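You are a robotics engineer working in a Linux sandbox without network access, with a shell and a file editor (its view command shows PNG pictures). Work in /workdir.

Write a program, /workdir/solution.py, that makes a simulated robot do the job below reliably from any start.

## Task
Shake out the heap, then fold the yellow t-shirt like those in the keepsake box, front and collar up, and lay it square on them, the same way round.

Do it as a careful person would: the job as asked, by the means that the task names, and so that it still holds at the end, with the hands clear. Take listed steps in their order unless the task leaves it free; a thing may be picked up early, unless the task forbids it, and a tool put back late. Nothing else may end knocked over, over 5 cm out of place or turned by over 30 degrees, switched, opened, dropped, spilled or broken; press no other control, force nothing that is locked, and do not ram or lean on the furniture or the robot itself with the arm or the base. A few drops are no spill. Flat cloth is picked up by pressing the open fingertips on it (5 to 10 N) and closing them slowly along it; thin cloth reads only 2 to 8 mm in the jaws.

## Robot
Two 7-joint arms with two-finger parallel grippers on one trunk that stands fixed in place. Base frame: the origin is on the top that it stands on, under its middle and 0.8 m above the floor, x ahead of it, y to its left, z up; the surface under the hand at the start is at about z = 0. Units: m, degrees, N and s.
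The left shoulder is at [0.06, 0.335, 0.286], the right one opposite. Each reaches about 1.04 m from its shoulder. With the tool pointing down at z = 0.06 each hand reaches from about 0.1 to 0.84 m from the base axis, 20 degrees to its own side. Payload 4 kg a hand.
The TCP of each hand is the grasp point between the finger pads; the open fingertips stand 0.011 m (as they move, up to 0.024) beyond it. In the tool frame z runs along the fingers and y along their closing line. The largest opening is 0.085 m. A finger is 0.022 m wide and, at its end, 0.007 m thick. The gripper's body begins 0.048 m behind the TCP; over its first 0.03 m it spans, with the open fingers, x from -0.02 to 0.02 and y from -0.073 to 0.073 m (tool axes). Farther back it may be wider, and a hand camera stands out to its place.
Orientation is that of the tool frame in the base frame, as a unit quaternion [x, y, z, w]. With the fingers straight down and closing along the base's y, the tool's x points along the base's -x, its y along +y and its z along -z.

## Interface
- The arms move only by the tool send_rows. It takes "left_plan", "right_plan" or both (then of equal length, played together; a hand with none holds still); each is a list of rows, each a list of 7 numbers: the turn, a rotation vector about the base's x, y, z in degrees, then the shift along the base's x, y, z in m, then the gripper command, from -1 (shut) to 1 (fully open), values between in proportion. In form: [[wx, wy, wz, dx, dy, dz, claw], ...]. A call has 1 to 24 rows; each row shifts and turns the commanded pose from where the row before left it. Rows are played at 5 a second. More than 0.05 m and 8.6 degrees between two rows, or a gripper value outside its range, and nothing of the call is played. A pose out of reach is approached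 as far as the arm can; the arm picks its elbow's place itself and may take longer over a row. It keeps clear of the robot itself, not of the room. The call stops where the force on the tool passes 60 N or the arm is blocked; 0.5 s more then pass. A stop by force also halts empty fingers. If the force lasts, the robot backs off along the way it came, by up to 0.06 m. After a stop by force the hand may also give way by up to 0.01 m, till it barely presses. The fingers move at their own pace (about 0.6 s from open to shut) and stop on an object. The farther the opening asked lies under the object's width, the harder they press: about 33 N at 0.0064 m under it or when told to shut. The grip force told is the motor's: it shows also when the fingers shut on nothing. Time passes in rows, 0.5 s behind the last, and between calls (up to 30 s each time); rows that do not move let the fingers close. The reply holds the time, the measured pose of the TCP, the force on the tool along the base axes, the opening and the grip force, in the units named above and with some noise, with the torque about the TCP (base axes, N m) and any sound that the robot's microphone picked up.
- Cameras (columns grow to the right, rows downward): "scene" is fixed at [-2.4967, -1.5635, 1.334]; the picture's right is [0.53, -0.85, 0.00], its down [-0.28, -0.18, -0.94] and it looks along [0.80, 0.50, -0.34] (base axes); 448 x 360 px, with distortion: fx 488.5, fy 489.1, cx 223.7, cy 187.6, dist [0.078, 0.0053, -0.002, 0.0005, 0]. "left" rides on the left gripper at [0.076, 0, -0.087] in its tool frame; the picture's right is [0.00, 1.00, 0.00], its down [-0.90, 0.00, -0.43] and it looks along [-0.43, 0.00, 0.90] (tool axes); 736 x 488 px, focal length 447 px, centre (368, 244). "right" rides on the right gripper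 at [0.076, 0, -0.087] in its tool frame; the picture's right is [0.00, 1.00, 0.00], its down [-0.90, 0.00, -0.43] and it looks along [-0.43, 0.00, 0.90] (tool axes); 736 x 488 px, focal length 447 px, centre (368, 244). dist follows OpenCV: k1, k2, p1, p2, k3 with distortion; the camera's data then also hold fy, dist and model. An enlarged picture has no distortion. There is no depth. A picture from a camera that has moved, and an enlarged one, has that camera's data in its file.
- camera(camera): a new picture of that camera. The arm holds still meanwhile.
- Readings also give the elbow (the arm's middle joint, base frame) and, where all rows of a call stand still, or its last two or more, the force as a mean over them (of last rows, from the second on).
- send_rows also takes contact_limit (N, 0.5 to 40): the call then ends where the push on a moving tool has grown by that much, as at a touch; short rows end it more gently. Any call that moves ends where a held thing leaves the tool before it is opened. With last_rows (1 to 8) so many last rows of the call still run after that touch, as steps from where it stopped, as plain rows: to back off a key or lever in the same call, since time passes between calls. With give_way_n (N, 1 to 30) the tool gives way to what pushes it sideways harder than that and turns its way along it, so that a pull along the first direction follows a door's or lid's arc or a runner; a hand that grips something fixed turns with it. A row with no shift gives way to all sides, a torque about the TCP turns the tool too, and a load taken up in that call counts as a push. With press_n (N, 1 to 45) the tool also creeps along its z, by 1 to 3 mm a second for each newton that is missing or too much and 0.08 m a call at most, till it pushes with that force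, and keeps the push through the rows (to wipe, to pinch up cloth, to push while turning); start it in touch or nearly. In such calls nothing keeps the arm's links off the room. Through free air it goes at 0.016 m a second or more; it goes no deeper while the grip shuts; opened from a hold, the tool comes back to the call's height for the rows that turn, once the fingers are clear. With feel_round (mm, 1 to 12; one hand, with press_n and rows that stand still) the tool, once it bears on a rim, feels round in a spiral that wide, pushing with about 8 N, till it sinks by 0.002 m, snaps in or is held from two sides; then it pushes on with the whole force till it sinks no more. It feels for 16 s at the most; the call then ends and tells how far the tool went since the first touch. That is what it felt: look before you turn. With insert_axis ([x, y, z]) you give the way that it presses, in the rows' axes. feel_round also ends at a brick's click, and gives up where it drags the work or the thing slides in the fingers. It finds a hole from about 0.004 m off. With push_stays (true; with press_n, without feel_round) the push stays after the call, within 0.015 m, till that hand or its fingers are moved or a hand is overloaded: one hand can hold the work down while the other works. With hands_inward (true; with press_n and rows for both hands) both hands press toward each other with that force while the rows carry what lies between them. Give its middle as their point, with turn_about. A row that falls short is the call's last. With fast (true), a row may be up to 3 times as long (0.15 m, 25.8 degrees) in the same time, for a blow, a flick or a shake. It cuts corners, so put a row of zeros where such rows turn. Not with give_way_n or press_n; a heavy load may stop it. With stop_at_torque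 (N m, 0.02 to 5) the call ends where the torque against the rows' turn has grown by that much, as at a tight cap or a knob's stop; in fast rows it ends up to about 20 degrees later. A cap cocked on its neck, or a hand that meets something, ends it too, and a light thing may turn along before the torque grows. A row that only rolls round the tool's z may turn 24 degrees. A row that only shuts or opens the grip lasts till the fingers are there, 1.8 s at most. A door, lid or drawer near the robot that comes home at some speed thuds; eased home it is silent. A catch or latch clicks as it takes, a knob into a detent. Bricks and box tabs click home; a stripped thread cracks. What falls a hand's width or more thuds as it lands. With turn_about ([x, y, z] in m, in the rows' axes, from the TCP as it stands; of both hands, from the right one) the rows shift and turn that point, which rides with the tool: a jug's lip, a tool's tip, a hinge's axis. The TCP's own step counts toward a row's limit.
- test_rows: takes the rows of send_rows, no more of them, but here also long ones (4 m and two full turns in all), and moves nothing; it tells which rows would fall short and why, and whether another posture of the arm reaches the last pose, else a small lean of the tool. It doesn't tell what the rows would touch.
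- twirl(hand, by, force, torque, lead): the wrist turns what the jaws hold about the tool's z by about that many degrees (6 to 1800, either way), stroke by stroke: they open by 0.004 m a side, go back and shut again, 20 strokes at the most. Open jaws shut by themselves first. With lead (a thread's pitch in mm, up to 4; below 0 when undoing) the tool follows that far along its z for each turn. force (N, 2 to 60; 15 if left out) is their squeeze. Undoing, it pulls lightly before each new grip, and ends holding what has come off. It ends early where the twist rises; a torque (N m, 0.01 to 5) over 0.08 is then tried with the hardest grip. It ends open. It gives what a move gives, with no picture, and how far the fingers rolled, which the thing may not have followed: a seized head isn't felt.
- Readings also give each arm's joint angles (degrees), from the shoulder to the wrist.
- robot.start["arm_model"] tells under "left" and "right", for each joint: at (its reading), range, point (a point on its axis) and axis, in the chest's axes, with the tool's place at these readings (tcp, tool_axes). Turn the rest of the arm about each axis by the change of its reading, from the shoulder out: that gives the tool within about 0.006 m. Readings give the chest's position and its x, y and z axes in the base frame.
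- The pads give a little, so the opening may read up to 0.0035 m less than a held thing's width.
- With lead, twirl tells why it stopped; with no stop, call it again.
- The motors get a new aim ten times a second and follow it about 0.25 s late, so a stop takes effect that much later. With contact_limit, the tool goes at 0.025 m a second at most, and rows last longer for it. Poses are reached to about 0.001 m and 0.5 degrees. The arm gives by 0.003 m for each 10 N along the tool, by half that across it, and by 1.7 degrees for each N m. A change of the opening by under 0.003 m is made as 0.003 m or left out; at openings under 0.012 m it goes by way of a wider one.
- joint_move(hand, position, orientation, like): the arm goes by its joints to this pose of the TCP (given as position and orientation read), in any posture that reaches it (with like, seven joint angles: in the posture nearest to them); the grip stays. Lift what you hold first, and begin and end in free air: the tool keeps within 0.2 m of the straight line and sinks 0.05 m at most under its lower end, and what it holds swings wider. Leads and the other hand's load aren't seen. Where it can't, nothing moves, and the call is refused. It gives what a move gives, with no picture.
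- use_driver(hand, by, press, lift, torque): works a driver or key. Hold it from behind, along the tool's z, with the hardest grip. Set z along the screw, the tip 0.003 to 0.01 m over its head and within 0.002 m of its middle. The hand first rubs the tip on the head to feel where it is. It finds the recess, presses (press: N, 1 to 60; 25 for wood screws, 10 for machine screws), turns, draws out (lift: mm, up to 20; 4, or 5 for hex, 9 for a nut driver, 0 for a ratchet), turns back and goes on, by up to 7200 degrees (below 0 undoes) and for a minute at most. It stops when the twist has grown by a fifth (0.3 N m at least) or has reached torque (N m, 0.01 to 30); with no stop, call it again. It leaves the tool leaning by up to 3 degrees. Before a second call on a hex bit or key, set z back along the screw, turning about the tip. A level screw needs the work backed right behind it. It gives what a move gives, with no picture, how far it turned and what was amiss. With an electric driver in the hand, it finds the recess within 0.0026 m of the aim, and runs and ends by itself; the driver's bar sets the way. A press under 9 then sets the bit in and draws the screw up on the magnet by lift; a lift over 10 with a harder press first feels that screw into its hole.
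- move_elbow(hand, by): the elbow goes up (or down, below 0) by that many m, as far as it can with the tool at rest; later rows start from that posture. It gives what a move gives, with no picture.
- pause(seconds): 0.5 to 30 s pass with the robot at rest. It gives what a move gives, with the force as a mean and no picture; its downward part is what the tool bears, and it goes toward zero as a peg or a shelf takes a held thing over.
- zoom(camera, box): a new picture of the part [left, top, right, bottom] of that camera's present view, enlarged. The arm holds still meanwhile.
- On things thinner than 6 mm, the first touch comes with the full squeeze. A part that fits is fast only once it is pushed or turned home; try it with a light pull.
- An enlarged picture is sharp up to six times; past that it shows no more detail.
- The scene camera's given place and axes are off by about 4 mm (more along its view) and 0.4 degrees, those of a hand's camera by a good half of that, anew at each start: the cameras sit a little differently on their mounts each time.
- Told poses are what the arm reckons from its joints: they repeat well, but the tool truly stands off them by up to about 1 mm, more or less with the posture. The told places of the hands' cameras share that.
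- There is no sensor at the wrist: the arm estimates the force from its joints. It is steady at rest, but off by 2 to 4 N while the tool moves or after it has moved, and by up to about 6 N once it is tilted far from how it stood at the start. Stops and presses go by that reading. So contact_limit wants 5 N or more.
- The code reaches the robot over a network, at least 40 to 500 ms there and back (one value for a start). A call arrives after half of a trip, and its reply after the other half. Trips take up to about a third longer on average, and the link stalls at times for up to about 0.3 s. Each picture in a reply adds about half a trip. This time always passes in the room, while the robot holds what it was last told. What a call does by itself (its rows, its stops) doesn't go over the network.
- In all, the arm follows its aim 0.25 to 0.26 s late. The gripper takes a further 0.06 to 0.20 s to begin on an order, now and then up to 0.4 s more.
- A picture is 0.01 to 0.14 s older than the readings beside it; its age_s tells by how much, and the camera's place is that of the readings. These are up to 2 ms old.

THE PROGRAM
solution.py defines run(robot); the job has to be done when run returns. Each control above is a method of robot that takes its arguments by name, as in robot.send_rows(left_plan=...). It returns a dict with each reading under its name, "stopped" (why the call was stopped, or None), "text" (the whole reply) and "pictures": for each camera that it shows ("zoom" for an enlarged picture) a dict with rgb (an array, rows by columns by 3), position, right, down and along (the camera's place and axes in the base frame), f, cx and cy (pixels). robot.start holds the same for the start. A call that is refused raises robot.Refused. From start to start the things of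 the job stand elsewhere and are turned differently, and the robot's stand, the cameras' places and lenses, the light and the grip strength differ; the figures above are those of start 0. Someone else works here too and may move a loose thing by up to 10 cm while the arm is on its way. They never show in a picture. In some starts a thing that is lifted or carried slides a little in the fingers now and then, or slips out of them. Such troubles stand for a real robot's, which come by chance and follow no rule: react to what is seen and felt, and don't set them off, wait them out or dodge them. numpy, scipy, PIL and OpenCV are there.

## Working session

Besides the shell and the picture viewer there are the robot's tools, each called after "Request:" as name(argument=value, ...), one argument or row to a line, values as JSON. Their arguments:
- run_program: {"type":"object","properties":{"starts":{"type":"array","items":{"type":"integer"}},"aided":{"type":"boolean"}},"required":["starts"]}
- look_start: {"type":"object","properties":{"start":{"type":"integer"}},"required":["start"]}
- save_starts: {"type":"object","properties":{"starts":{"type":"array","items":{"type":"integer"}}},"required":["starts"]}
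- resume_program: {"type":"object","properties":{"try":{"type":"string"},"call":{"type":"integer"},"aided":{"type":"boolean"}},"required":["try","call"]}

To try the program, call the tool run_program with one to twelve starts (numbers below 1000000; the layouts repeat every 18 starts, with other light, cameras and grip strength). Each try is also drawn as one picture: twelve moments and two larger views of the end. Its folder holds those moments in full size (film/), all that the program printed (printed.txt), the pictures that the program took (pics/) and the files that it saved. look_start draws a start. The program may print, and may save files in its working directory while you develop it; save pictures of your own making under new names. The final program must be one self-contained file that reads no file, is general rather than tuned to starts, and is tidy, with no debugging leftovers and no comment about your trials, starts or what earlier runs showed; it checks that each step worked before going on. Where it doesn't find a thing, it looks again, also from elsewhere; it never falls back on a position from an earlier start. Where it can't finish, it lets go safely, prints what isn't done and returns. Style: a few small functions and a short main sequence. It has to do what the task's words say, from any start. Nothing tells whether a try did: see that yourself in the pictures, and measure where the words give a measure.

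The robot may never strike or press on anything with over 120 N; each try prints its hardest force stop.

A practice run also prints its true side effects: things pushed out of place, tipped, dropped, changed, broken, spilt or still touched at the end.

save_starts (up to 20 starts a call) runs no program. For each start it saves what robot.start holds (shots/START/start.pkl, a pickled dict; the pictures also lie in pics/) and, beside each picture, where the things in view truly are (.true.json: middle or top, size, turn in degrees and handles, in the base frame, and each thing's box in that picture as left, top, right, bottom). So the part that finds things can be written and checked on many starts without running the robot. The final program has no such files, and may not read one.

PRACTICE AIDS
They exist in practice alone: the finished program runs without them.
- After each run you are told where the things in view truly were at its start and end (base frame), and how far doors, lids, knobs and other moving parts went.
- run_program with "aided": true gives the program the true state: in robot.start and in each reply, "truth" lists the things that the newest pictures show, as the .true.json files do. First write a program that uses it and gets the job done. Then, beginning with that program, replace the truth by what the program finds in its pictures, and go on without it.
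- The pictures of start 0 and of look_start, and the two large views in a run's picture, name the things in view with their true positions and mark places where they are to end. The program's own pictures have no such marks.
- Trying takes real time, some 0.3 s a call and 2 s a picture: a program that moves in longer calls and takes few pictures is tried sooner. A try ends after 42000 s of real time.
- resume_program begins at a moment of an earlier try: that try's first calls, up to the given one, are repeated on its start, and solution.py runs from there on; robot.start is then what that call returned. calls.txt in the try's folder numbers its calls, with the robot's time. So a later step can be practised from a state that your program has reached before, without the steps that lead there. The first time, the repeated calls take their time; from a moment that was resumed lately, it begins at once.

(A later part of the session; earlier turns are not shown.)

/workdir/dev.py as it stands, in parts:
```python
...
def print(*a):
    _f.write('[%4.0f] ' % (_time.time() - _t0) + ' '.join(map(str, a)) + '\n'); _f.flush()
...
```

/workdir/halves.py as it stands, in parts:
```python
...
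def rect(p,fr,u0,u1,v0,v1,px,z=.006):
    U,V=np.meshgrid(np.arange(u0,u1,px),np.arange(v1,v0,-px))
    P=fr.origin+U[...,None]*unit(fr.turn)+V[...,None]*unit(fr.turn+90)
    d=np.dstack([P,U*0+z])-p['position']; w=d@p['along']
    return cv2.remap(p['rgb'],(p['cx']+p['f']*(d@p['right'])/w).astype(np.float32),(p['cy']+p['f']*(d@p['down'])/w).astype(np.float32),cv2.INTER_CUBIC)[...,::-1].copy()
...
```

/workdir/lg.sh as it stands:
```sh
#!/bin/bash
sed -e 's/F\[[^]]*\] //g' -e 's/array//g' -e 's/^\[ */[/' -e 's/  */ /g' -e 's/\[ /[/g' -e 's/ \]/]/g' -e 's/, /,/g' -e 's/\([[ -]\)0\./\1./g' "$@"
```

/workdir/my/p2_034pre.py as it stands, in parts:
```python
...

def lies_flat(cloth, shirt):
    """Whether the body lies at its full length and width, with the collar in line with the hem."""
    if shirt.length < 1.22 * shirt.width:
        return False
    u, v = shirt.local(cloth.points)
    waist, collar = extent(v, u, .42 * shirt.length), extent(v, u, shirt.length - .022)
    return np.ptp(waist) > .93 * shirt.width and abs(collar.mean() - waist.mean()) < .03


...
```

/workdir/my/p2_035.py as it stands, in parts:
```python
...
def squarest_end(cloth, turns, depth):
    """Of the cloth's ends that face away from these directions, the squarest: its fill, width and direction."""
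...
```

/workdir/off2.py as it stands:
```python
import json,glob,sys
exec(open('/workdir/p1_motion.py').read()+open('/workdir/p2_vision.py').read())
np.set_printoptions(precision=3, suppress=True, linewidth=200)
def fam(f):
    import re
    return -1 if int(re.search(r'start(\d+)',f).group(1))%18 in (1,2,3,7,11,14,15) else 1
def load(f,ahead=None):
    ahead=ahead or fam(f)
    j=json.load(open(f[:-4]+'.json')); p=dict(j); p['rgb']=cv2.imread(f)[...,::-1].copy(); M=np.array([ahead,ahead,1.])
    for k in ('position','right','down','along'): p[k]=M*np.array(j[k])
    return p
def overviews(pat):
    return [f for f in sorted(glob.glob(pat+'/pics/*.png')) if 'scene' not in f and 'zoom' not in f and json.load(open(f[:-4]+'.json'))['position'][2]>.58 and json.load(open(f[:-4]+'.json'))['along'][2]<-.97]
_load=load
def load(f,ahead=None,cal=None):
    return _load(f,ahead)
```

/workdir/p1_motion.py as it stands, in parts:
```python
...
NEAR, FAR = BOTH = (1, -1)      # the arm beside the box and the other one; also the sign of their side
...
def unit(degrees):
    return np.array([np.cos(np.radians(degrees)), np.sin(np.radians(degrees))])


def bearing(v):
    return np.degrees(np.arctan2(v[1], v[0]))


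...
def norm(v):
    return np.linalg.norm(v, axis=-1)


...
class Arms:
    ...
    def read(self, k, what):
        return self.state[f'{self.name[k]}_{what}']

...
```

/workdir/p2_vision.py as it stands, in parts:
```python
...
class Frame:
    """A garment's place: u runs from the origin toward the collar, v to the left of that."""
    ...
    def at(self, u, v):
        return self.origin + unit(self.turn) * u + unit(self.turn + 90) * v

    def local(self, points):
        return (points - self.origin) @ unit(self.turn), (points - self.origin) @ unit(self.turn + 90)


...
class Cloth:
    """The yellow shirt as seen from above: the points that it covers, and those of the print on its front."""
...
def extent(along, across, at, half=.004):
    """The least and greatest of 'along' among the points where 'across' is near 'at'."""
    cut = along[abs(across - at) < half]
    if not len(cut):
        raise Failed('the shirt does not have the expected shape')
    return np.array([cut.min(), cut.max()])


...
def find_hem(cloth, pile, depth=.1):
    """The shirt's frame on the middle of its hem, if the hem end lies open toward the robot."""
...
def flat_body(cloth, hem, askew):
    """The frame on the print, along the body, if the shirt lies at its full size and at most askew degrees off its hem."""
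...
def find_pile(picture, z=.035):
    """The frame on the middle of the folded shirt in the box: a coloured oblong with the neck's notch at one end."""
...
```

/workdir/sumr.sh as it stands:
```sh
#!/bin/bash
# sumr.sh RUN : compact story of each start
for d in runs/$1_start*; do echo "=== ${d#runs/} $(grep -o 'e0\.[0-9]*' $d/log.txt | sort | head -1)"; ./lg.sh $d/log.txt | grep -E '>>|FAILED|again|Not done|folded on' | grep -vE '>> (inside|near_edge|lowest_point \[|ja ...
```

View /workdir/my/b.png

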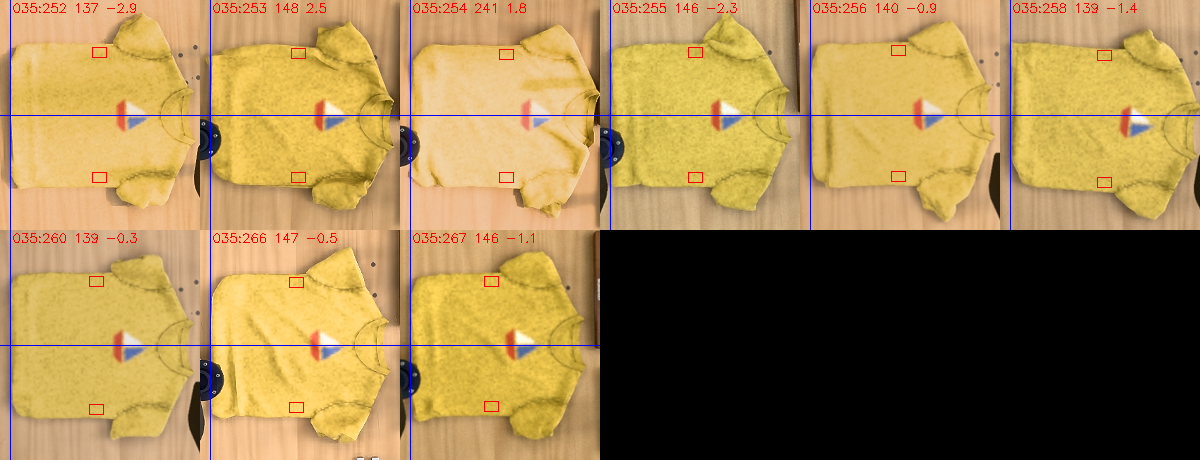

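View /workdir/my/a.png

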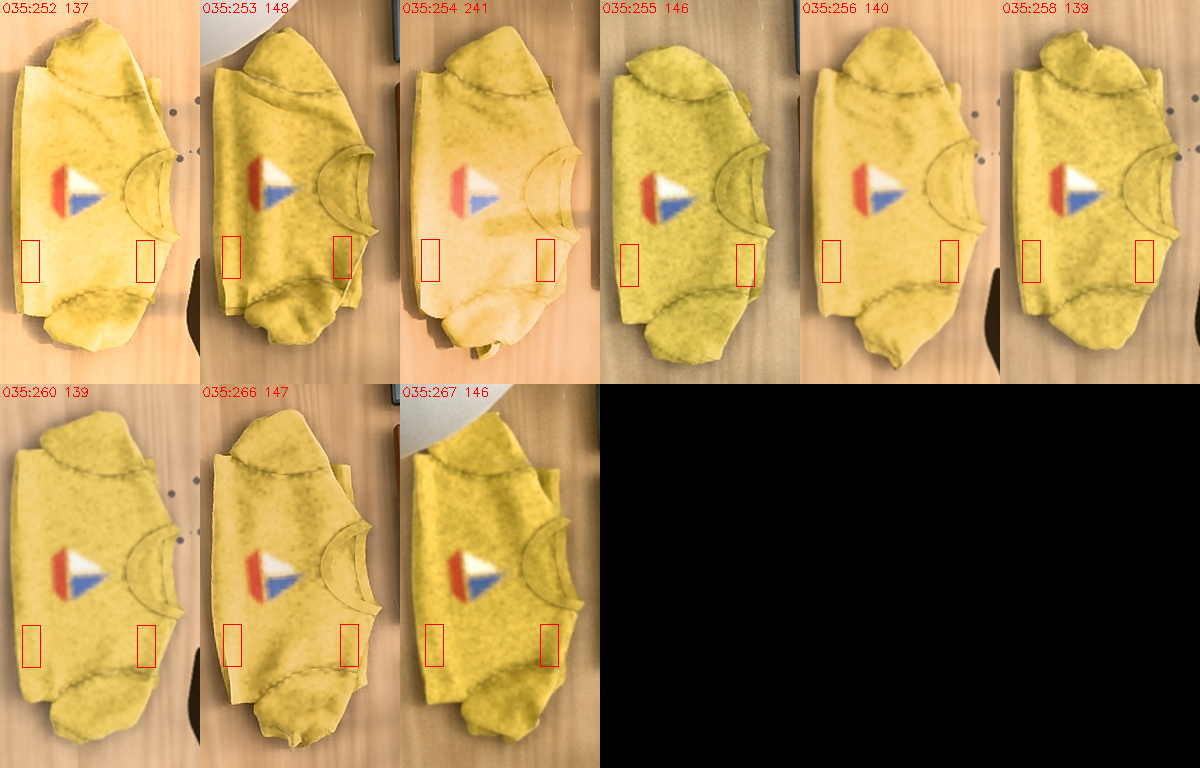

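```bash
cd /workdir; cat > t.py <<'E'
exec(open('halves.py').read().rsplit("if __name__",1)[0])
rows=[]
for s,idx in ((259,(3,4,5,6)),(264,(5,6,7,8))):
    ov=sorted(overviews('runs/035_start%d'%s),key=num); r=[]
    for i in idx:
        p=load(ov[i]); im=rect(p,Frame((0,0),0),.03,.5,-.2,.28,.0012); c=Cloth(p,.006); h=find_hem(c,Frame((0,0),0,.171,.19))
        if h:
            inset=h.width/2-.036; u,v=h.local(c.points)
            for k in BOTH:
                q=h.at(extent(u,v,k*inset)[0]+.017,k*inset); x,y=int((q[0]-.03)/.0012),int((.28-q[1])/.0012); cv2.rectangle(im,(x-9,y-13),(x+9,y+13),(0,0,255))
            b=flat_body(c,h,90); print(s,i,h.turn,h.width,h.length,b and b.turn-h.turn)
        r.append(im)
    rows.append(np.hstack(r))
cv2.imwrite('my/a.png',np.vstack(rows))
E
python3 t.py; cat dev.py; cat d0.py; cat d2.py
```

```text
259 3 -1.9101544273810385 0.2833160026986471 0.2698559099375486 None
259 4 0.8428160483603945 0.2918251239683838 0.37514080108003767 -8.764444531090849
259 5 1.1265269570127199 0.2792671839058741 0.3689226900321974 -9.174177347487692
259 6 1.6474142280607424 0.2718196564279667 0.3763632704824131 -8.592048560479984
264 5 2.899461373626242 0.2611497936610856 0.2866848086970325 None
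264 6 1.8709669948559038 0.27233425430615 0.36705060897362185 None
264 7 2.6196016142151635 0.25953113745631023 0.3611990627303265 None
264 8 0.4016735872954446 0.2350892201592521 0.3612561332342971 None

# ---- development hooks
import time as _time
_f = open('log.txt', 'w'); _t0 = _time.time()
def print(*a):
    _f.write('[%4.0f] ' % (_time.time() - _t0) + ' '.join(map(str, a)) + '\n'); _f.flush()
np.set_printoptions(precision=3, suppress=True, linewidth=200)
def show(s, tag=''):
    print(tag, 't', s.state['t'], *[f"{k:+d}:{s.pose(k)[:3]}{s.pose(k)[3:].round().astype(int)} F{s.flip*s.read(k,'contact_force')} gap{s.read(k,'finger_gap')} e{s.read(k,'elbow')[2]:.2f} q{np.round(s.read(k,'joint angles')).astype(int).tolist()}".replace('  ',' ') for k in BOTH])
_path = Arms.path
def _p(s, *ways, **kw):
    import sys
    fr = sys._getframe(1); tag = '%s:%d' % (fr.f_code.co_name, fr.f_lineno)
    try:
        _path(s, *ways, **kw); show(s, tag + (' STOP ' + str(s.state['stopped']) if s.state['stopped'] else ''))
        if 'out of reach' in s.state['text'] or 'leant' in s.state['text']: print('>> SHORT', tag, [l[:230] for l in s.state['text'].split('\n') if 'out of reach' in l or 'leant' in l])
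    except Failed as e:
        show(s, tag + ' FAILED ' + str(e)); print('   goal', ways[-1], [l for l in s.state['text'].split('\n') if not l.startswith(('left_', 'right_', 't:', 'chest'))])
        if not globals().get('DRY'): raise
Arms.path = _p
_look = Arms.look
def _l(s, k):
    p = _look(s, k)
    if p['position'][2] > .58 or (k == NEAR and p['position'][1] > .45 and p['along'][2] < -.97):
        X, Y = np.meshgrid(np.arange(0, .56, .002), np.arange(0, .56, .002)); z = .005
        if p['position'][2] > .58: X = X - .02; Y = Y - .22
        else: X = X * .6 + p['position'][0] - .13; Y = Y * .6 + p['position'][1] - .2; z = .055
        d = np.dstack([X, Y, X * 0 + z]) - p['position']; w = d @ p['along']
        im = cv2.remap(p['rgb'], (p['cx'] + p['f'] * (d @ p['right']) / w).astype(np.float32), (p['cy'] + p['f'] * (d @ p['down']) / w).astype(np.float32), cv2.INTER_LINEAR)
        if yellow(dict(p, rgb=im)).sum() > 2000: cv2.imwrite('top%04d.png' % s.state['t'], im[::-1, :, ::-1])
    return p
Arms.look = _l
def _trace(name, fmt):
    f = globals()[name]
    def g(*a, **k):
        r = f(*a, **k); print('>>', name, fmt(r)); return r
    globals()[name] = g
_fr = lambda r: r and np.r_[r.origin, r.turn, r.width, r.length, r.top]
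for _n in ('find_hem', 'flat_body', 'measure_pile', 'find_box', 'near_edge'): _trace(_n, _fr)
for _n in ('roughness', 'fault', 'take_lowest', 'lowest_point', 'free_limit', 'sleeve_ends', 'inside'): _trace(_n, lambda r: r)
_jaws = Arms.jaws
def _j(s, hands, gap, *a, **k):
    _jaws(s, hands, gap, *a, **k); print('>> jaws', gap, [(h, s.read(h, 'finger_gap'), s.read(h, 'contact_force')[2]) for h in hands], s.state['stopped'])
Arms.jaws = _j
PATIENCE = 470
_fault = fault
def fault(*a):
    _fault(*a)
PATIENCE = 1100
_fault = fault
_n = []
def fault(*a):
    _n.append(_fault(*a))
    return 'forced' if len(_n) == 1 else None
_find = find_shirt
def find_shirt(arms, pile):
    if arms.state['t'] > 720: globals()['PATIENCE'] = 0; raise Failed('dev time is up')
    return _find(arms, pile)
```

View /workdir/my/a.png

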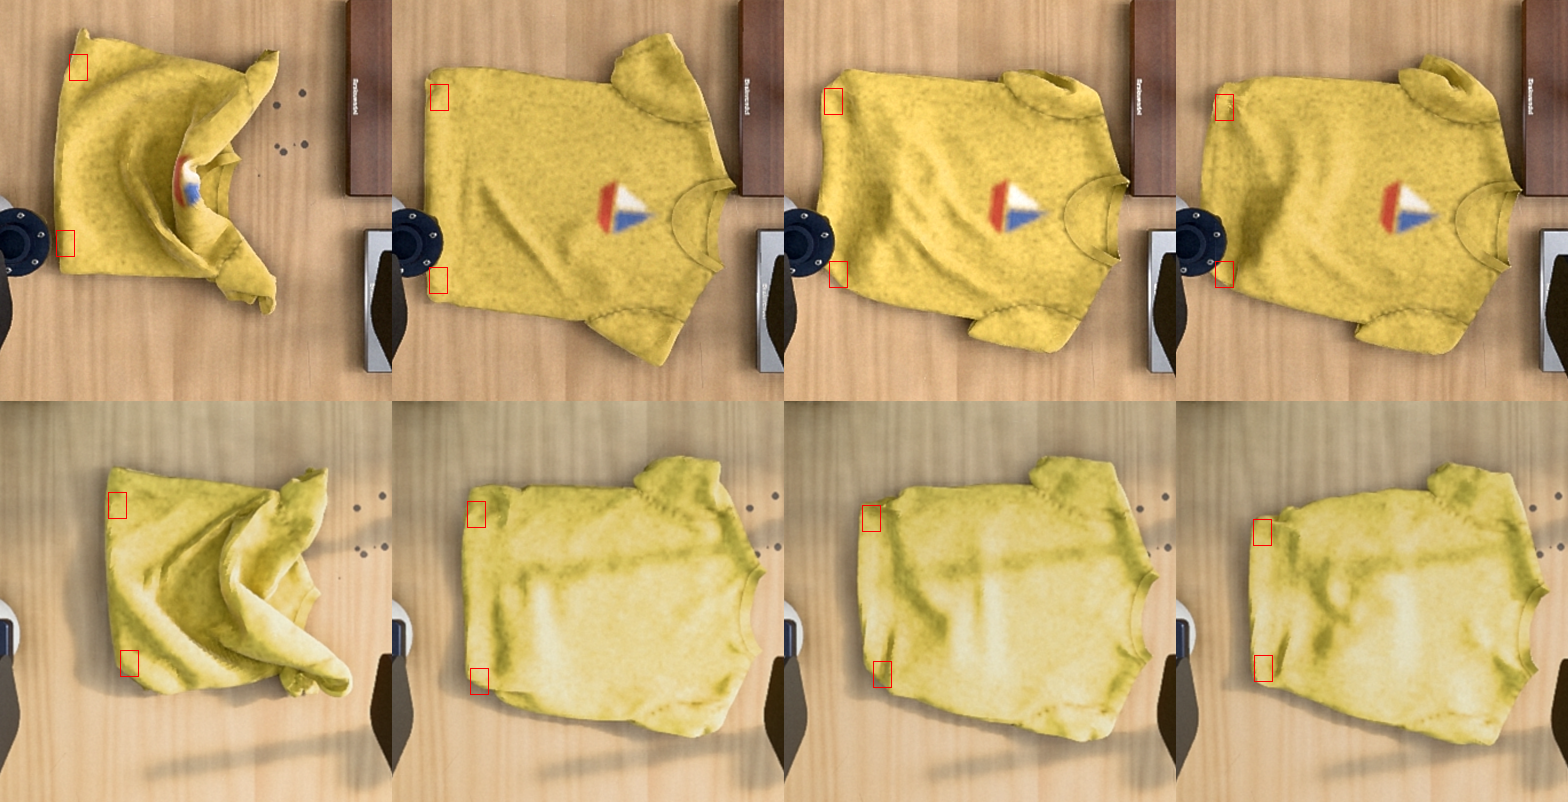

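```bash
cd /workdir; ./sumr.sh 034 | sed 's/pile \[[^]]*\]//g; s/flat_body \[[^]]*\]/FLAT/g; s/lies_flat/LF/g; s/hem \[[^]]*\]/hem/g; s/roughness [.0-9]*//g' | cut -c1-700; cat diag2.py
```

```text
=== 034_start216 e0.22
[.0091] [.0021] span .230 [.012] span .394 [.0025] span .406 [.0032,.0061] hem [.0061,.0036] hem LF True [.0047,.0047]  [.0068,.0072] fault it is not the shape of the others Doing it again,because forced hem None [.008] [.0025] span .278 [.0] [.0029] span .390 [.0025,.0076] hem None [.0047] [.0029] span .252 [.0025] span .334 [.0029,.0047] hem [.0044,.0025] hem None [.0032] [.004] span .400 [.0025] span .301 [.0] [.0029] span .368 [.0036,.0029] hem [.0047,.004] Trying again,because dev time is up Not done: the yellow t-shirt is not neatly folded on the pile,because it would not lie flat and fold neatly. 
=== 034_start236 e0.23
[.01] [.0047] span .274 [.0005] [.0025] span .390 [.0027,.0032] hem [.004,.0053] hem LF True [.0045,.0047]  [.0067,.0065] fault it is not the shape of the others Doing it again,because forced hem None [.008] [.0025] span .287 [.0025] span .371 [.0065,.0053] hem None [.0045] [.0025] span .248 [.0015] span .379 [.0027,.0035] hem [.006,.0027] carry:568 FAILED the shirt slipped out of a hand Trying again,because the shirt slipped out of a hand SHORT release:199 ["left hand out of reach,approached as far as the arm can: row 4 (row 4: the arm would meet the robot's body; short by .011 m and .0 hem None [.0067] [.0032] span .257 [.0] [.0032] span .403 Trying again,because dev time is up Not done: t
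=== 034_start237 e0.24
[.0088] [.0024] span .236 [.0027] span .351 [.0032,.0048] hem [.0024,.0048] hem LF True [.0048,.0036]  [.0065,.0068] fault it is not the shape of the others Doing it again,because forced hem None [.0077] [.0024] span .268 [.0] [.0027] span .379 [.0032,.0027] hem [.0041,.0032] hem None [.0044] [.0027] span .329 [.0036] span .368 [.0027,.006] hem None [.008] lowest_point None [.0027] span .194 [.0041] span .366 [.0027,.0048] Trying again,because dev time is up Not done: the yellow t-shirt is not neatly folded on the pile,because it would not lie flat and fold neatly. 
=== 034_start238 e0.31
[.0092] [.0033] span .251 [.0029] span .366 [.0035,.004] hem [.0064,.004] hem LF True [.0044,.0053]  [.0079,.0073]  fault None Doing it again,because forced hem None [.0053] [.0024] span .267 [.0035] span .364 [.004,.0029] hem [.0055,.0055] hem LF True [.0024,.0033]  [.0077,.0073]  fault None The yellow t-shirt lies folded on the pile. 
=== 034_start239 e0.26
[.0076] [.0053] span .253 [.004] span .376 [.004,.004] hem [.0048,.0053] hem LF True [.0027,.0023]  [.0071,.0071] carry:568 FAILED a move fell short (out of reach) Trying again,because a move fell short (out of reach) hem None [.004] SHORT span:653 ['right hand out of reach,approached as far as the arm can: row 1'] [.0032] span .382 [.0023] span .377 [.004,.0036] hem [.004,.0021] hem None [.0048] [.0027] span .341 [.0036] span .399 [.0036,.0048] hem [.0036,.0036] hem LF True [.0044,.0027]  [.0071,.0044] [.0044] fault it is not square on the pile Not done: the yellow t-shirt is not neatly folded on the pile,because forced. 
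=== 034_start241 e0.25
[.0084] [.0029] span .268 [.0032] span .393 [.0041,.0032] hem [.0023,.0064] hem LF True [.0049,.0043]  [.0064,.0043] [.0049] fault it is not square on the pile Doing it again,because forced hem None [.0041] [.0029] span .279 [.0035] span .368 [.0029,.0035] hem [.0049,.0032] hem LF True [.0029,.0032]  [.0072,.0061] fault it is not square on the pile The yellow t-shirt lies folded on the pile. 
=== 034_start243 e0.23
[.0091] [.0087] span .239 [.0025] span .373 [.0036,.0044] hem [.0036,.0047] hem LF True [.004,.0025]  [.0061,.0072] fault it is not square on the pile Doing it again,because forced hem None [.0065] [.0025] stopped in row 5 (right hand): the held thing left the tool; the commanded pose is now the measured one span .268 [.0021] span .398 [.004,.0051] hem [.0051,.0025] hem [.004] SHORT span:653 ['right hand out of reach,approached as far as the arm can: row 1'] [.0032] span .388 [.0015] span .363 [.0032,.0036] hem [.0029,.0029] hem [.0047] [.004] span .345 [.0025] span .357 [.0029,.0055] Trying again,because dev time is up Not done: the yellow t-shirt is not neatly folded on the pile,because it
=== 034_start244 e0.24
[.008] [.004] span .238 [.0032] span .384 [.0032,.0032] hem [.006,.0056] hem LF True [.0056,.0036]  [.0076,.0056]  fault it is creased Doing it again,because forced hem None [.0072] [.0] [.0027] span .275 [.0] [.0032] span .400 [.0032,.0027] hem [.0048,.006] hem LF True [.0032,.0036]  [.0068,.0027] [.0036] [.0052] fault it is not square on the pile The yellow t-shirt lies folded on the pile. 
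=== 034_start245 e0.23
[.0083] [.0032] span .267 [.0024] span .385 pinch:185 FAILED a move fell short (stopped in row 2 (right hand): the force on the tool passed its limit at 63 N (the readings are from after the sto Trying again,because a move fell short (stopped in row 2 (right hand): the force on the tool passed its limit at 63 N (the readings are from after the hem None [.0068] [.0027] span .259 [.0024] span .378 [.0032,.0027] hem [.0041,.0065] hem LF True [.0044,.0036]  [.008,.0068]  fault None Doing it again,because forced hem None [.0077] [.0024] span .272 [.0027] span .408 [.0065,.0027] hem [.0041,.0048] hem LF True [.0044,.0044]  [.008,.0065]  fault None The yellow t-shirt lies folded on the pile. 
=== 034_start247 e0.26
[.0095] [.0035] span .251 [.0] [.0032] span .410 [.0065,.0065] hem [.0053,.0045] hem LF True [.0053,.0055]  [.008,.0067] fault its collar is not in the middle Doing it again,because forced hem None [.0088] [.0025] span .258 [.0025] span .338 [.006,.0075] hem None [.0065] [.0025] span .250 [.0027] span .411 [.0035,.0045] hem [.006,.0047] hem [.006] [.0035] span .346 [.0035] span .358 [.0073,.0027] hem [.0045,.0047] Trying again,because dev time is up Not done: the yellow t-shirt is not neatly folded on the pile,because it would not lie flat and fold neatly. 
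=== 034_start248 e0.23
[.0068] [.004] span .256 [.0023] span .372 [.0036,.0029] hem [.0059,.0068] hem LF True [.0023,.0032]  [.0072,.0072]  fault None Doing it again,because forced hem None [.0059] [.0023] span .281 [.004] span .357 [.004,.0032] hem None [.0049] [.0023] span .276 [.0023] span .354 [.0032,.0036] hem [.0072,.002] hem [.004] [.0023] span .373 [.0023] span .389 [.0036,.0036] hem [.0032,.0065] Trying again,because dev time is up Not done: the yellow t-shirt is not neatly folded on the pile,because it would not lie flat and fold neatly. 
=== 034_start250 e0.30
[.0057] [.0052] span .296 [.0023] span .378 [.0047,.0021] hem [.0036,.0057] hem LF True [.0039,.0036]  [.0065,.0044] [.0036] [.0036]  fault it is creased Doing it again,because forced hem None [.0036] [.0023] span .273 [.0029] span .370 [.0052,.0029] hem [.0029,.0039] hem LF True [.0029,.0036]  [.0068,.0044] [.0044] fault it is not the shape of the others The yellow t-shirt lies folded on the pile. 
# the view after each diagonal lay (with the sleeve picks) and the one after the sleeve lay
exec(open('off2.py').read())
import re
def top(p):
    X,Y=np.meshgrid(np.arange(165)*.003+.02,.33-np.arange(165)*.003); dd=np.dstack([X,Y,X*0+.005])-p['position']; w=dd@p['along']
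    return cv2.remap(cv2.GaussianBlur(p['rgb'],(0,0),.7),(p['cx']+p['f']*(dd@p['right'])/w).astype(np.float32),(p['cy']+p['f']*(dd@p['down'])/w).astype(np.float32),cv2.INTER_LINEAR)[...,::-1].copy()
ims=[]; skip=int(sys.argv[1])
for d in [x for a in sys.argv[2:] for x in sorted(glob.glob('runs/'+a))]:
    L=open(d+'/log.txt').read().split('\n'); ov=sorted(overviews(d),key=lambda f:int(f.split('/')[-1].split('_')[0])); n=-1; m=0
    for i,l in enumerate(L):
        if ' overview:' in l: n+=1
        if '>> sleeve_ends' in l and n+1<len(ov):
            m+=1
            if m<=skip and not d.endswith('200'): continue
            im=top(load(ov[n]))
            for e,c in zip(re.findall(r'array\(\[([^\]]*)\]',l),((255,0,0),(0,0,255))):
                e=[float(x) for x in e.split(',')]; cv2.circle(im,(int((e[0]-.02)/.003),int((.33-e[1])/.003)),3,c,-1)
            cv2.putText(im,d.split('start')[1]+':%d'%m,(2,11),0,.4,(0,0,200)); ims.append(np.pad(np.hstack([im,top(load(ov[n+1]))]),((0,3),(0,8),(0,0))))
n=4; ims+=[ims[0]*0]*(-len(ims)%n)
cv2.imwrite('my/a.png',np.vstack([np.hstack(ims[i:i+n]) for i in range(0,len(ims),n)]))
```

```bash
cd /workdir; python3 diag2.py 1 '034*' '035*'
```

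```text
(no output)
```

View /workdir/my/a.png

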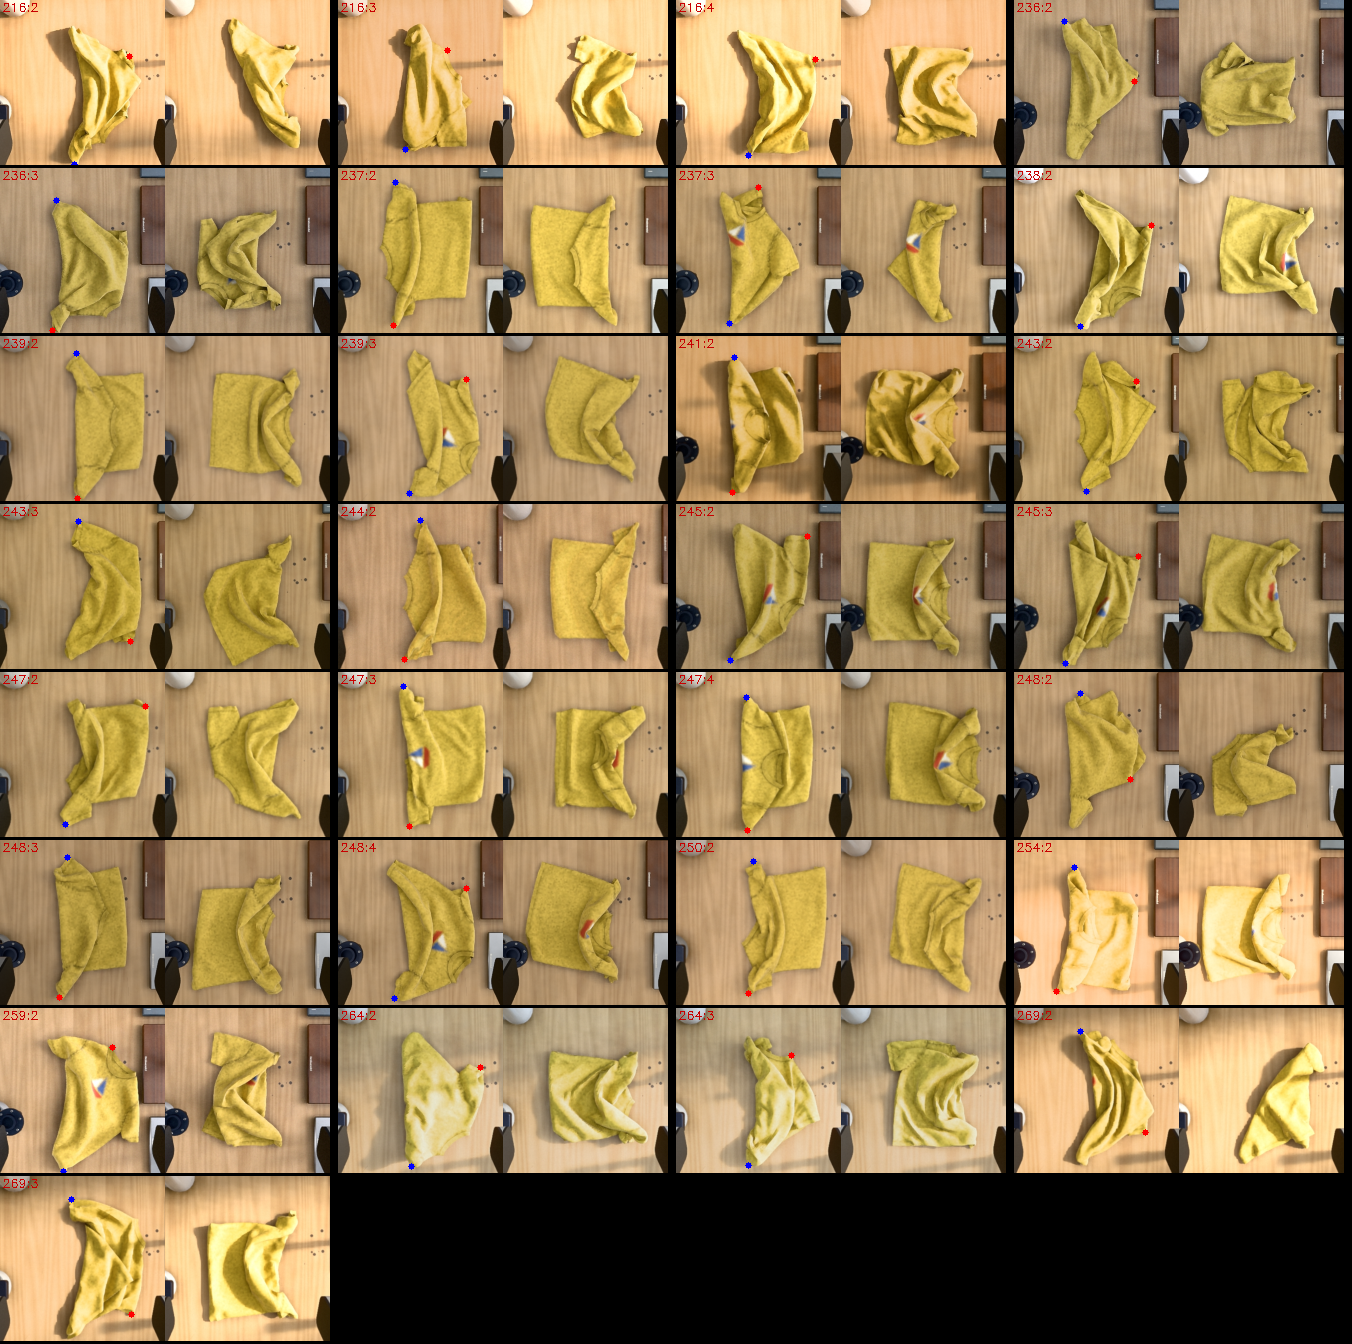

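```bash
cd /workdir; for s in 256 258 260 252; do echo == $s; grep -A22 'measure_pile \[' runs/035_start$s/log.txt | cut -c8- | sed 's/ q\[[^]]*\]//g; s/ e0\.[0-9]*//g' | grep -v 'ready\|overview\|leave_box' | cut -c1-210; done
```

```text
== 256
>> measure_pile [0.08  0.531 0.998 0.172 0.192 0.046]
>> near_edge [0.261 0.06  0.206 0.298 0.206 0.   ]
hover:178 t 237.3 +1:[ 0.283 -0.023 0.04 ][0 4 0] F[ 1.2 -1.  0.6] gap0.0499 -1:[ 0.427 -0.022 0.04 ][ 0 -8 0] F[ 0.8 -1.1 -0.5] gap0.0499
pinch:186 t 238.5 +1:[ 0.285 -0.024 0.002][0 4 0] F[ 0.9 0.8 12.6] gap0.0509 -1:[ 0.428 -0.022 0.002][ 0 -8 0] F[-1.1 -2.9 7.9] gap0.0509
>> jaws 0 [(1, 0.0072, 10.0), (-1, 0.0064, 6.9)] None
carry:580 t 245.2 +1:[0.28 0.011 0.326][0 8 0] F[ 2.1 -0.3 0.1] gap0.0064 -1:[0.429 0.005 0.326][ 0 -19 23] F[-2.3 0.3 -0.7] gap0.0064
carry:580 t 249.5 +1:[-0.004 0.464 0.359][1 8 0] F[5.5 1.8 0.2] gap0.0064 -1:[0.145 0.465 0.36 ][ 1 -40 64] F[-5.7 -1.3 0.2] gap0.0061
carry:580 t 257.4 +1:[0.002 0.626 0.199][1 8 0] F[ 4. -1.3 0. ] gap0.0064 -1:[0.153 0.625 0.182][ 1 -26 81] F[-3.9 -2.7 0.7] gap0.0061
carry:580 t 263.6 +1:[0.002 0.465 0.062][ 3 34 2] F[4.1 0.9 0.2] gap0.0064 -1:[0.15 0.47 0.061][ 3 -33 40] F[-4.8 -0.9 0.3] gap0.0061
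release:200 t 267.1 +1:[-0.044 0.462 0.169][ 3 34 2] F[-0.7 -0.2 -0.3] gap0.0275 -1:[0.192 0.421 0.15 ][ 3 -33 40] F[-0.7 -0.7 0.5] gap0.028
lay_on_pile:793 t 270.0 +1:[0.018 0.561 0.317][ 0 25 0] F[-0.9 0.8 -1.1] gap0.0851 -1:[0.319 0.151 0.249][ 0 0 30] F[ 0.9 0.4 -1.3] gap0.0851
>> fault it is not square on the pile
The yellow t-shirt lies folded on the pile.
== 258
>> measure_pile [0.074 0.516 1.772 0.173 0.191 0.046]
>> near_edge [ 0.263  0.06  -1.752  0.297  0.199  0.   ]
hover:178 t 229.2 +1:[ 0.283 -0.024 0.04 ][-2 4 0] F[ 0.7 2.3 -2.8] gap0.0499 -1:[ 0.421 -0.028 0.04 ][-1 -8 0] F[0.9 0.2 0.5] gap0.0504
pinch:186 t 230.4 +1:[ 0.283 -0.024 0.001][-2 4 0] F[-1.  1.6 9.9] gap0.0504 -1:[ 0.422 -0.026 0.002][-2 -8 0] F[-2.2 -0.1 11.8] gap0.0511
>> jaws 0 [(1, 0.0072, 7.1), (-1, 0.0077, 9.6)] None
carry:580 t 237.8 +1:[0.28 0.008 0.325][-2 8 0] F[ 2.3 0.3 -3.5] gap0.0067 -1:[ 0.423 -0.001 0.325][ -2 -19 23] F[ 0.  0.1 -0.1] gap0.0072
carry:580 t 241.9 +1:[-0.004 0.449 0.359][1 8 0] F[ 3.5 1.6 -1.4] gap0.0067 -1:[0.14 0.451 0.358][ 2 -40 64] F[-1.1 0.9 0.7] gap0.0065
carry:580 t 249.9 +1:[0.001 0.611 0.2 ][2 8 0] F[ 2.7 2.1 -0.2] gap0.0067 -1:[0.143 0.611 0.182][ 2 -26 80] F[-1.3 -0.7 1.2] gap0.0065
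carry:580 t 256.0 +1:[0.  0.448 0.061][ 4 36 3] F[ 2.2 0.5 -1.3] gap0.0067 -1:[0.14 0.455 0.061][ 4 -34 40] F[-1.7 1.2 1.5] gap0.006
release:200 t 258.7 +1:[-0.048 0.445 0.166][ 4 36 3] F[ 1.2 1.5 -2.2] gap0.0281 -1:[0.182 0.407 0.149][ 4 -34 40] F[-1.2 0.  0.9] gap0.0281
lay_on_pile:793 t 261.6 +1:[0.013 0.545 0.318][ 0 26 0] F[ 0.  2. -2.1] gap0.0852 -1:[0.32 0.15 0.251][ 0 0 30] F[ 0.7 0.2 -1. ] gap0.0852
>> roughness 0.08954001522792514
>> fault None
The yellow t-shirt lies folded on the pile.
== 260
>> measure_pile [0.077 0.521 1.327 0.176 0.193 0.049]
>> near_edge [ 0.263  0.061 -2.124  0.305  0.204  0.   ]
hover:178 t 242.4 +1:[ 0.282 -0.025 0.041][-2 4 0] F[-0.1 -0.7 -1.8] gap0.0504 -1:[ 0.423 -0.03  0.042][-2 -8 0] F[ 1.2 -0.4 0.2] gap0.05
pinch:186 t 244.4 +1:[ 0.282 -0.026 0.001][-2 4 0] F[-1.  1.4 12. ] gap0.0504 -1:[ 0.424 -0.029 0.002][-2 -8 1] F[-1.4 -1.3 12.2] gap0.0511
>> jaws 0 [(1, 0.0073, 10.7), (-1, 0.0073, 10.7)] None
carry:580 t 251.4 +1:[0.28 0.008 0.325][-2 8 0] F[ 3.7 -2.4 -0.1] gap0.0063 -1:[ 0.425 -0.005 0.325][ -2 -19 23] F[-1.3 0.1 1.4] gap0.0063
carry:580 t 255.7 +1:[-0.004 0.454 0.361][1 8 0] F[ 0.9 -0.8 1.5] gap0.0063 -1:[0.141 0.456 0.362][ 1 -40 64] F[-2.8 0.4 1.4] gap0.0063
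carry:580 t 263.8 +1:[-0.   0.617 0.204][1 8 0] F[3.8 0.4 0.9] gap0.0063 -1:[0.145 0.616 0.186][ 2 -27 80] F[-2.1 -1.1 2.7] gap0.0063
carry:580 t 270.1 +1:[0.  0.453 0.064][ 3 35 2] F[ 1.4 -0.2 -0.1] gap0.0063 -1:[0.145 0.458 0.065][ 3 -33 40] F[-2.7 -0.1 3.6] gap0.0059
release:200 t 273.9 +1:[-0.046 0.451 0.169][ 3 35 2] F[-1.2 -1.3 0.7] gap0.0283 -1:[0.186 0.41 0.152][ 3 -33 40] F[ 0. -1.1 2. ] gap0.028
lay_on_pile:793 t 276.1 +1:[0.016 0.552 0.318][ 0 26 0] F[-0.6 -0.9 -1.5] gap0.0851 -1:[0.32 0.15 0.251][ 0 0 30] F[0.9 0.2 1.5] gap0.0851
>> fault it is not square on the pile
The yellow t-shirt lies folded on the pile.
== 252
>> measure_pile [ 0.077  0.52  -0.082  0.171  0.19   0.046]
>> near_edge [0.263 0.057 0.292 0.3   0.198 0.   ]
hover:178 t 236.4 +1:[ 0.285 -0.027 0.039][0 4 0] F[-1.5 -1.3 0.3] gap0.0502 -1:[ 0.425 -0.026 0.039][ 0 -8 0] F[-2.6 0.1 -1.2] gap0.0505
pinch:186 t 237.6 +1:[ 0.285 -0.027 0.002][0 4 0] F[-1.3 2.3 10.3] gap0.0509 -1:[ 0.424 -0.024 0.002][ 0 -8 0] F[-2.9 1.1 6.9] gap0.0513
>> jaws 0 [(1, 0.008, 9.3), (-1, 0.0068, 7.1)] None
carry:580 t 244.3 +1:[0.282 0.006 0.326][1 8 0] F[ 0.9 1.3 -1.6] gap0.008 -1:[0.425 0.  0.326][ 0 -20 23] F[-4.6 0.4 0. ] gap0.0065
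carry:580 t 248.5 +1:[-0.004 0.455 0.358][0 8 0] F[ 2.8 -0.7 -0.4] gap0.008 -1:[0.138 0.453 0.36 ][ 0 -40 64] F[-3.4 -0.7 1.2] gap0.0061
carry:580 t 256.5 +1:[0.003 0.615 0.199][0 8 0] F[3.7 0.1 0.4] gap0.008 -1:[0.147 0.611 0.182][ 1 -27 80] F[-3.4 1.2 0.6] gap0.0061
carry:580 t 262.7 +1:[0.002 0.456 0.063][ 2 34 1] F[2.8 0.5 2.7] gap0.008 -1:[0.144 0.458 0.062][ 2 -33 40] F[-3.2 -0.6 0.9] gap0.0061
release:200 t 265.4 +1:[-0.045 0.455 0.169][ 2 34 1] F[-1.1 0.  0. ] gap0.0281 -1:[0.188 0.408 0.15 ][ 2 -33 40] F[-0.9 -0.5 2.3] gap0.0281
lay_on_pile:793 t 268.4 +1:[0.016 0.549 0.318][ 0 26 0] F[-1.2 -0.1 -0.5] gap0.0851 -1:[0.32 0.151 0.249][ 0 0 30] F[-0.6 0.2 -0.2] gap0.0851
>> fault it is not square on the pile
The yellow t-shirt lies folded on the pile.
```

```bash
cd /workdir; ls runs/035_start252; cat > t.py <<'E'
exec(open('off2.py').read())
num=lambda f:int(f.split('/')[-1].split('_')[0])
for s in (252,258,256,260):
    d='runs/035_start%d'%s
    for f in sorted(glob.glob(d+'/pics/*_left.png'),key=num):
        p=load(f)
        if p['along'][2]<-.95:
            q=find_pile(p)
            if q: print(s,num(f),p['position'],q.origin,round(q.turn,1))
E
python3 t.py; grep -h -i "box\|keepsake" runs/035_start252/*.txt runs/035_start252/*.json 2>/dev/null | cut -c1-300 | head
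```

```text
calls.txt
film
film.png
log.txt
pics
printed.txt
solution.py
top0026.png
top0039.png
top0110.png
top0150.png
top0184.png
top0224.png
top0268.png
252 6 [0.    0.552 0.499] [0.077 0.52 ] -0.1
252 114 [0.036 0.632 0.45 ] [0.077 0.52 ] -0.0
252 116 [0.038 0.511 0.449] [0.077 0.52 ] -0.1
258 6 [0.001 0.551 0.499] [0.074 0.517] 2.0
258 115 [0.034 0.626 0.449] [0.074 0.516] 1.8
258 117 [0.035 0.506 0.45 ] [0.074 0.516] 1.7
256 5 [0.001 0.55  0.499] [0.08  0.532] 0.5
256 117 [0.042 0.643 0.449] [0.079 0.531] 1.2
256 119 [0.041 0.523 0.45 ] [0.08  0.531] 0.8
260 6 [0.001 0.55  0.5  ] [0.077 0.521] 1.8
260 116 [0.036 0.629 0.45 ] [0.077 0.521] 1.0
260 118 [0.036 0.511 0.45 ] [0.077 0.521] 1.6
[   7] find_box:511 t 8.0 +1:[0.3  0.481 0.361][0 0 0] F[-1.8 0.2 0.1] gap0.0851 e0.71 q[-9, -5, 21, 97, 2, 88, 30] -1:[ 0.302 -0.48  0.359][0 0 0] F[-1.4 -0.1 0.8] gap0.0851 e0.70 q[26, -9, 50, 98, 7, 88, 23]
[   9] find_box:513 t 11.1 +1:[-0.021 0.551 0.367][ 0 26 0] F[-1.5 -2.  1.1] gap0.0851 e0.55 q[-11, -51, 55, 98, 19, 101, 65] -1:[-0.021 -0.551 0.368][ 0 26 0] F[-0.6 1.8 -1.9] gap0.0851 e0.46 q[6, -67, 38, 98, 29, 112, 37]
[  14] find_box:517 t 15.0 +1:[0.298 0.481 0.361][0 0 0] F[-0.1 -0.1 -1.4] gap0.0851 e0.71 q[-8, -5, 22, 97, 2, 88, 30] -1:[ 0.301 -0.481 0.36 ][0 0 0] F[-1.8 0.7 -2.1] gap0.0851 e0.70 q[21, -8, 46, 98, 6, 88, 25]
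[  19] >> find_box [ 0.077  0.52  -0.116  0.171  0.19   0.035]
```

```bash
cd /workdir; cat > t.py <<'E'
exec(open('halves.py').read().rsplit("if __name__",1)[0])
ims=[]
for s,a,b in ((252,116,137),(258,117,139)):
    for n in (a,b):
        p=load('runs/035_start%d/pics/%03d_left.png'%(s,n)); im=rect(p,Frame((.076,.52),0),-.16,.16,-.16,.16,.001,z=.045)
        for y in (50,270): cv2.line(im,(0,y),(320,y),(0,0,255))
        ims.append(im)
cv2.imwrite('my/a.png',np.hstack(ims))
E
python3 t.py
```

```text
(no output)
```

View /workdir/my/a.png

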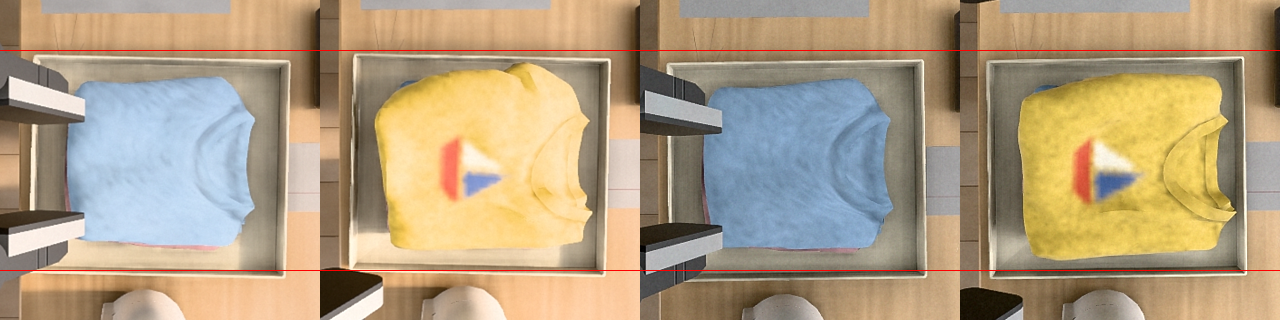

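```bash
cd /workdir; cat > t.py <<'E'
exec(open('off2.py').read())
import re
pile=Frame((0,0),0,.171,.19); num=lambda f:int(f.split('/')[-1].split('_')[0])
O={}; exec(open('p1_motion.py').read()+open('my/p2_035.py').read(),O)
first=[];heap=[]
for d in sorted(glob.glob('runs/029*')+glob.glob('runs/03[2-5]*')):
    L=open(d+'/log.txt').read().split('\n'); ov=sorted(overviews(d),key=num); n=-1; m=0
    c=Cloth(load(ov[1]),.006); heap.append((round(1e4*c.cell*len(c.mark),1),int(O['Cloth'](load(ov[1]),.006).front_up)))
    for l in L:
        if ' overview:' in l: n+=1
        if '>> sleeve_ends' in l:
            m+=1; c=Cloth(load(ov[n]),.006)
            points=c.points[::5]; hull=cv2.convexHull(points.astype(np.float32))[:,0]; ends={k:hull[np.argmax(hull@[-.5,k])] for k in BOTH}
            aside=(hull-ends[NEAR])@unit(bearing(ends[FAR]-ends[NEAR])+90); free=hull[aside>.09]
            if not len(free): continue
            bay={k:max(norm(points-p).min() for p in np.linspace(ends[k],free[norm(free-ends[k]).argmin()],12)) for k in BOTH}
            pr=norm(np.median(c.mark,0)-ends[FAR])/norm(np.median(c.mark,0)-ends[NEAR]) if len(c.mark)*c.cell>5e-5 else 0
            fill=squarest_end(c,range(164,197,2),.09)[0]
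            s='%s:%d m%.1f pr%.2f bay%.2f f%.2f'%(d[-3:],m,1e4*len(c.mark)*c.cell,pr,bay[FAR]/bay[NEAR],fill)
            if m==1: first.append((1e4*len(c.mark)*c.cell,pr,bay[FAR]/bay[NEAR],fill))
            elif d[5:8]>='034': print(s)
F=np.array(first); print(len(F)); print('print ratio',np.sort(F[F[:,1]>0,1])); print('mark',np.sort(F[:,0])); print('bay',np.sort(F[:,2])); print('fill',np.sort(F[:,3])[-5:]); print(heap)
E
python3 t.py
```

```text
216:2 m0.0 pr0.00 bay1.00 f0.75
216:3 m0.0 pr0.00 bay1.15 f0.78
216:4 m0.0 pr0.00 bay0.61 f0.89
236:2 m0.0 pr0.00 bay1.76 f0.74
236:3 m0.0 pr0.00 bay1.20 f0.94
237:2 m0.0 pr0.00 bay0.90 f0.98
237:3 m0.0 pr0.00 bay0.13 f0.72
237:4 m0.0 pr0.00 bay0.68 f0.71
238:2 m0.0 pr0.00 bay0.36 f0.85
239:2 m0.0 pr0.00 bay0.79 f0.97
239:3 m3.3 pr0.63 bay0.06 f0.88
241:2 m0.0 pr0.00 bay0.87 f0.94
243:2 m0.0 pr0.00 bay0.57 f0.66
243:3 m0.0 pr0.00 bay11.20 f0.90
243:4 m0.3 pr0.00 bay0.76 f0.74
244:2 m0.0 pr0.00 bay0.76 f0.92
245:2 m6.0 pr1.03 bay0.08 f0.82
245:3 m2.5 pr0.66 bay0.68 f0.90
247:2 m0.0 pr0.00 bay0.86 f0.91
247:3 m7.8 pr1.04 bay0.50 f0.96
247:4 m0.0 pr0.00 bay0.83 f0.94
248:2 m0.0 pr0.00 bay1.66 f0.83
248:3 m0.0 pr0.00 bay1.35 f0.97
248:4 m6.0 pr0.73 bay0.21 f0.85
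250:2 m0.0 pr0.00 bay0.78 f0.97
254:2 m0.0 pr0.00 bay0.55 f0.98
259:2 m6.1 pr1.23 bay13.37 f0.84
259:3 m0.0 pr0.00 bay0.23 f0.76
264:2 m0.0 pr0.00 bay0.24 f0.81
264:3 m0.0 pr0.00 bay0.51 f0.80
269:2 m0.0 pr0.00 bay5.19 f0.79
269:3 m0.0 pr0.00 bay13.72 f0.86
269:4 m0.0 pr0.00 bay0.61 f0.85
56
print ratio [0.619 0.65  0.673 0.677 0.702 0.705 0.715 0.721 0.74  0.746 0.751 0.753 0.76  0.763 0.769 0.77  0.772 0.798 0.8   0.803 0.81  0.811 0.84  0.844 0.846 0.85  0.85  0.861 0.869 0.87  0.873 0.882 0.888
 0.892 0.915 0.927 0.935 0.936 0.942 0.972 0.975 1.021 1.024 1.033 1.035 1.079 1.137 1.177]
mark [0.    0.    0.    0.    0.057 0.113 0.207 0.264 1.469 1.472 1.509 1.586 2.009 2.159 2.281 2.3   2.341 2.343 2.386 2.696 2.835 2.855 3.193 3.42  3.491 3.793 3.839 3.842 3.886 4.094 4.344 4.347 4.48
 4.63  4.755 4.832 4.993 5.021 5.113 5.269 5.804 5.883 5.915 5.927 6.045 6.304 6.436 6.457 6.537 6.583 6.629 6.825 6.919 7.246 7.281 7.458]
bay [0.06  0.074 0.079 0.084 0.095 0.097 0.104 0.108 0.122 0.129 0.138 0.151 0.153 0.159 0.178 0.183 0.19  0.201 0.202 0.209 0.21  0.213 0.215 0.241 0.254 0.262 0.279 0.279 0.299 0.307 0.374 0.385 0.386
 0.396 0.397 0.397 0.402 0.419 0.423 0.437 0.438 0.491 0.498 0.515 0.518 0.55  0.598 0.608 0.672 0.875 0.912 0.922 0.935 1.029 1.834 1.996]
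fill [0.875 0.876 0.888 0.893 0.911]
[(np.float64(0.0), 0), (np.float64(0.0), 0), (np.float64(0.0), 0), (np.float64(0.0), 0), (np.float64(0.0), 0), (np.float64(0.0), 0), (np.float64(0.0), 0), (np.float64(0.0), 0), (np.float64(0.0), 0), (np.float64(0.0), 0), (np.float64(0.0), 0), (np.float64(0.0), 0), (np.float64(0.0), 0), (np.float64(0.0), 0), (np.float64(0.0), 0), (np.float64(0.0), 0), (np.float64(0.0), 0), (np.float64(0.0), 0), (np.float64(0.0), 0), (np.float64(0.0), 0), (np.float64(0.0), 0), (np.float64(0.0), 0), (np.float64(0.0), 0), (np.float64(0.0), 0), (np.float64(0.0), 0), (np.float64(0.0), 0), (np.float64(0.0), 0), (np.float64(0.0), 0), (np.float64(0.0), 0), (np.float64(0.0), 0), (np.float64(0.0), 0), (np.float64(0.0), 0), (np.float64(0.0), 0), (np.float64(0.0), 0), (np.float64(0.0), 0), (np.float64(0.0), 0), (np.float64(0.0), 0), (np.float64(0.0), 0), (np.float64(0.0), 0), (np.float64(0.0), 0), (np.float64(0.0), 0), (np.float64(0.0), 0), (np.float64(0.0), 0), (np.float64(0.0), 0), (np.float64(0.0), 0), (np.float64(0.0), 0), (np.float64(0.0), 0), (np.float64(0.0), 0), (np.float64(0.0), 0), (np.float64(0.0), 0), (np.float64(0.0), 0), (np.float64(0.0), 0), (np.float64(0.0), 0), (np.float64(0.0), 0), (np.float64(0.0), 0), (np.float64(0.0), 0)]
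```

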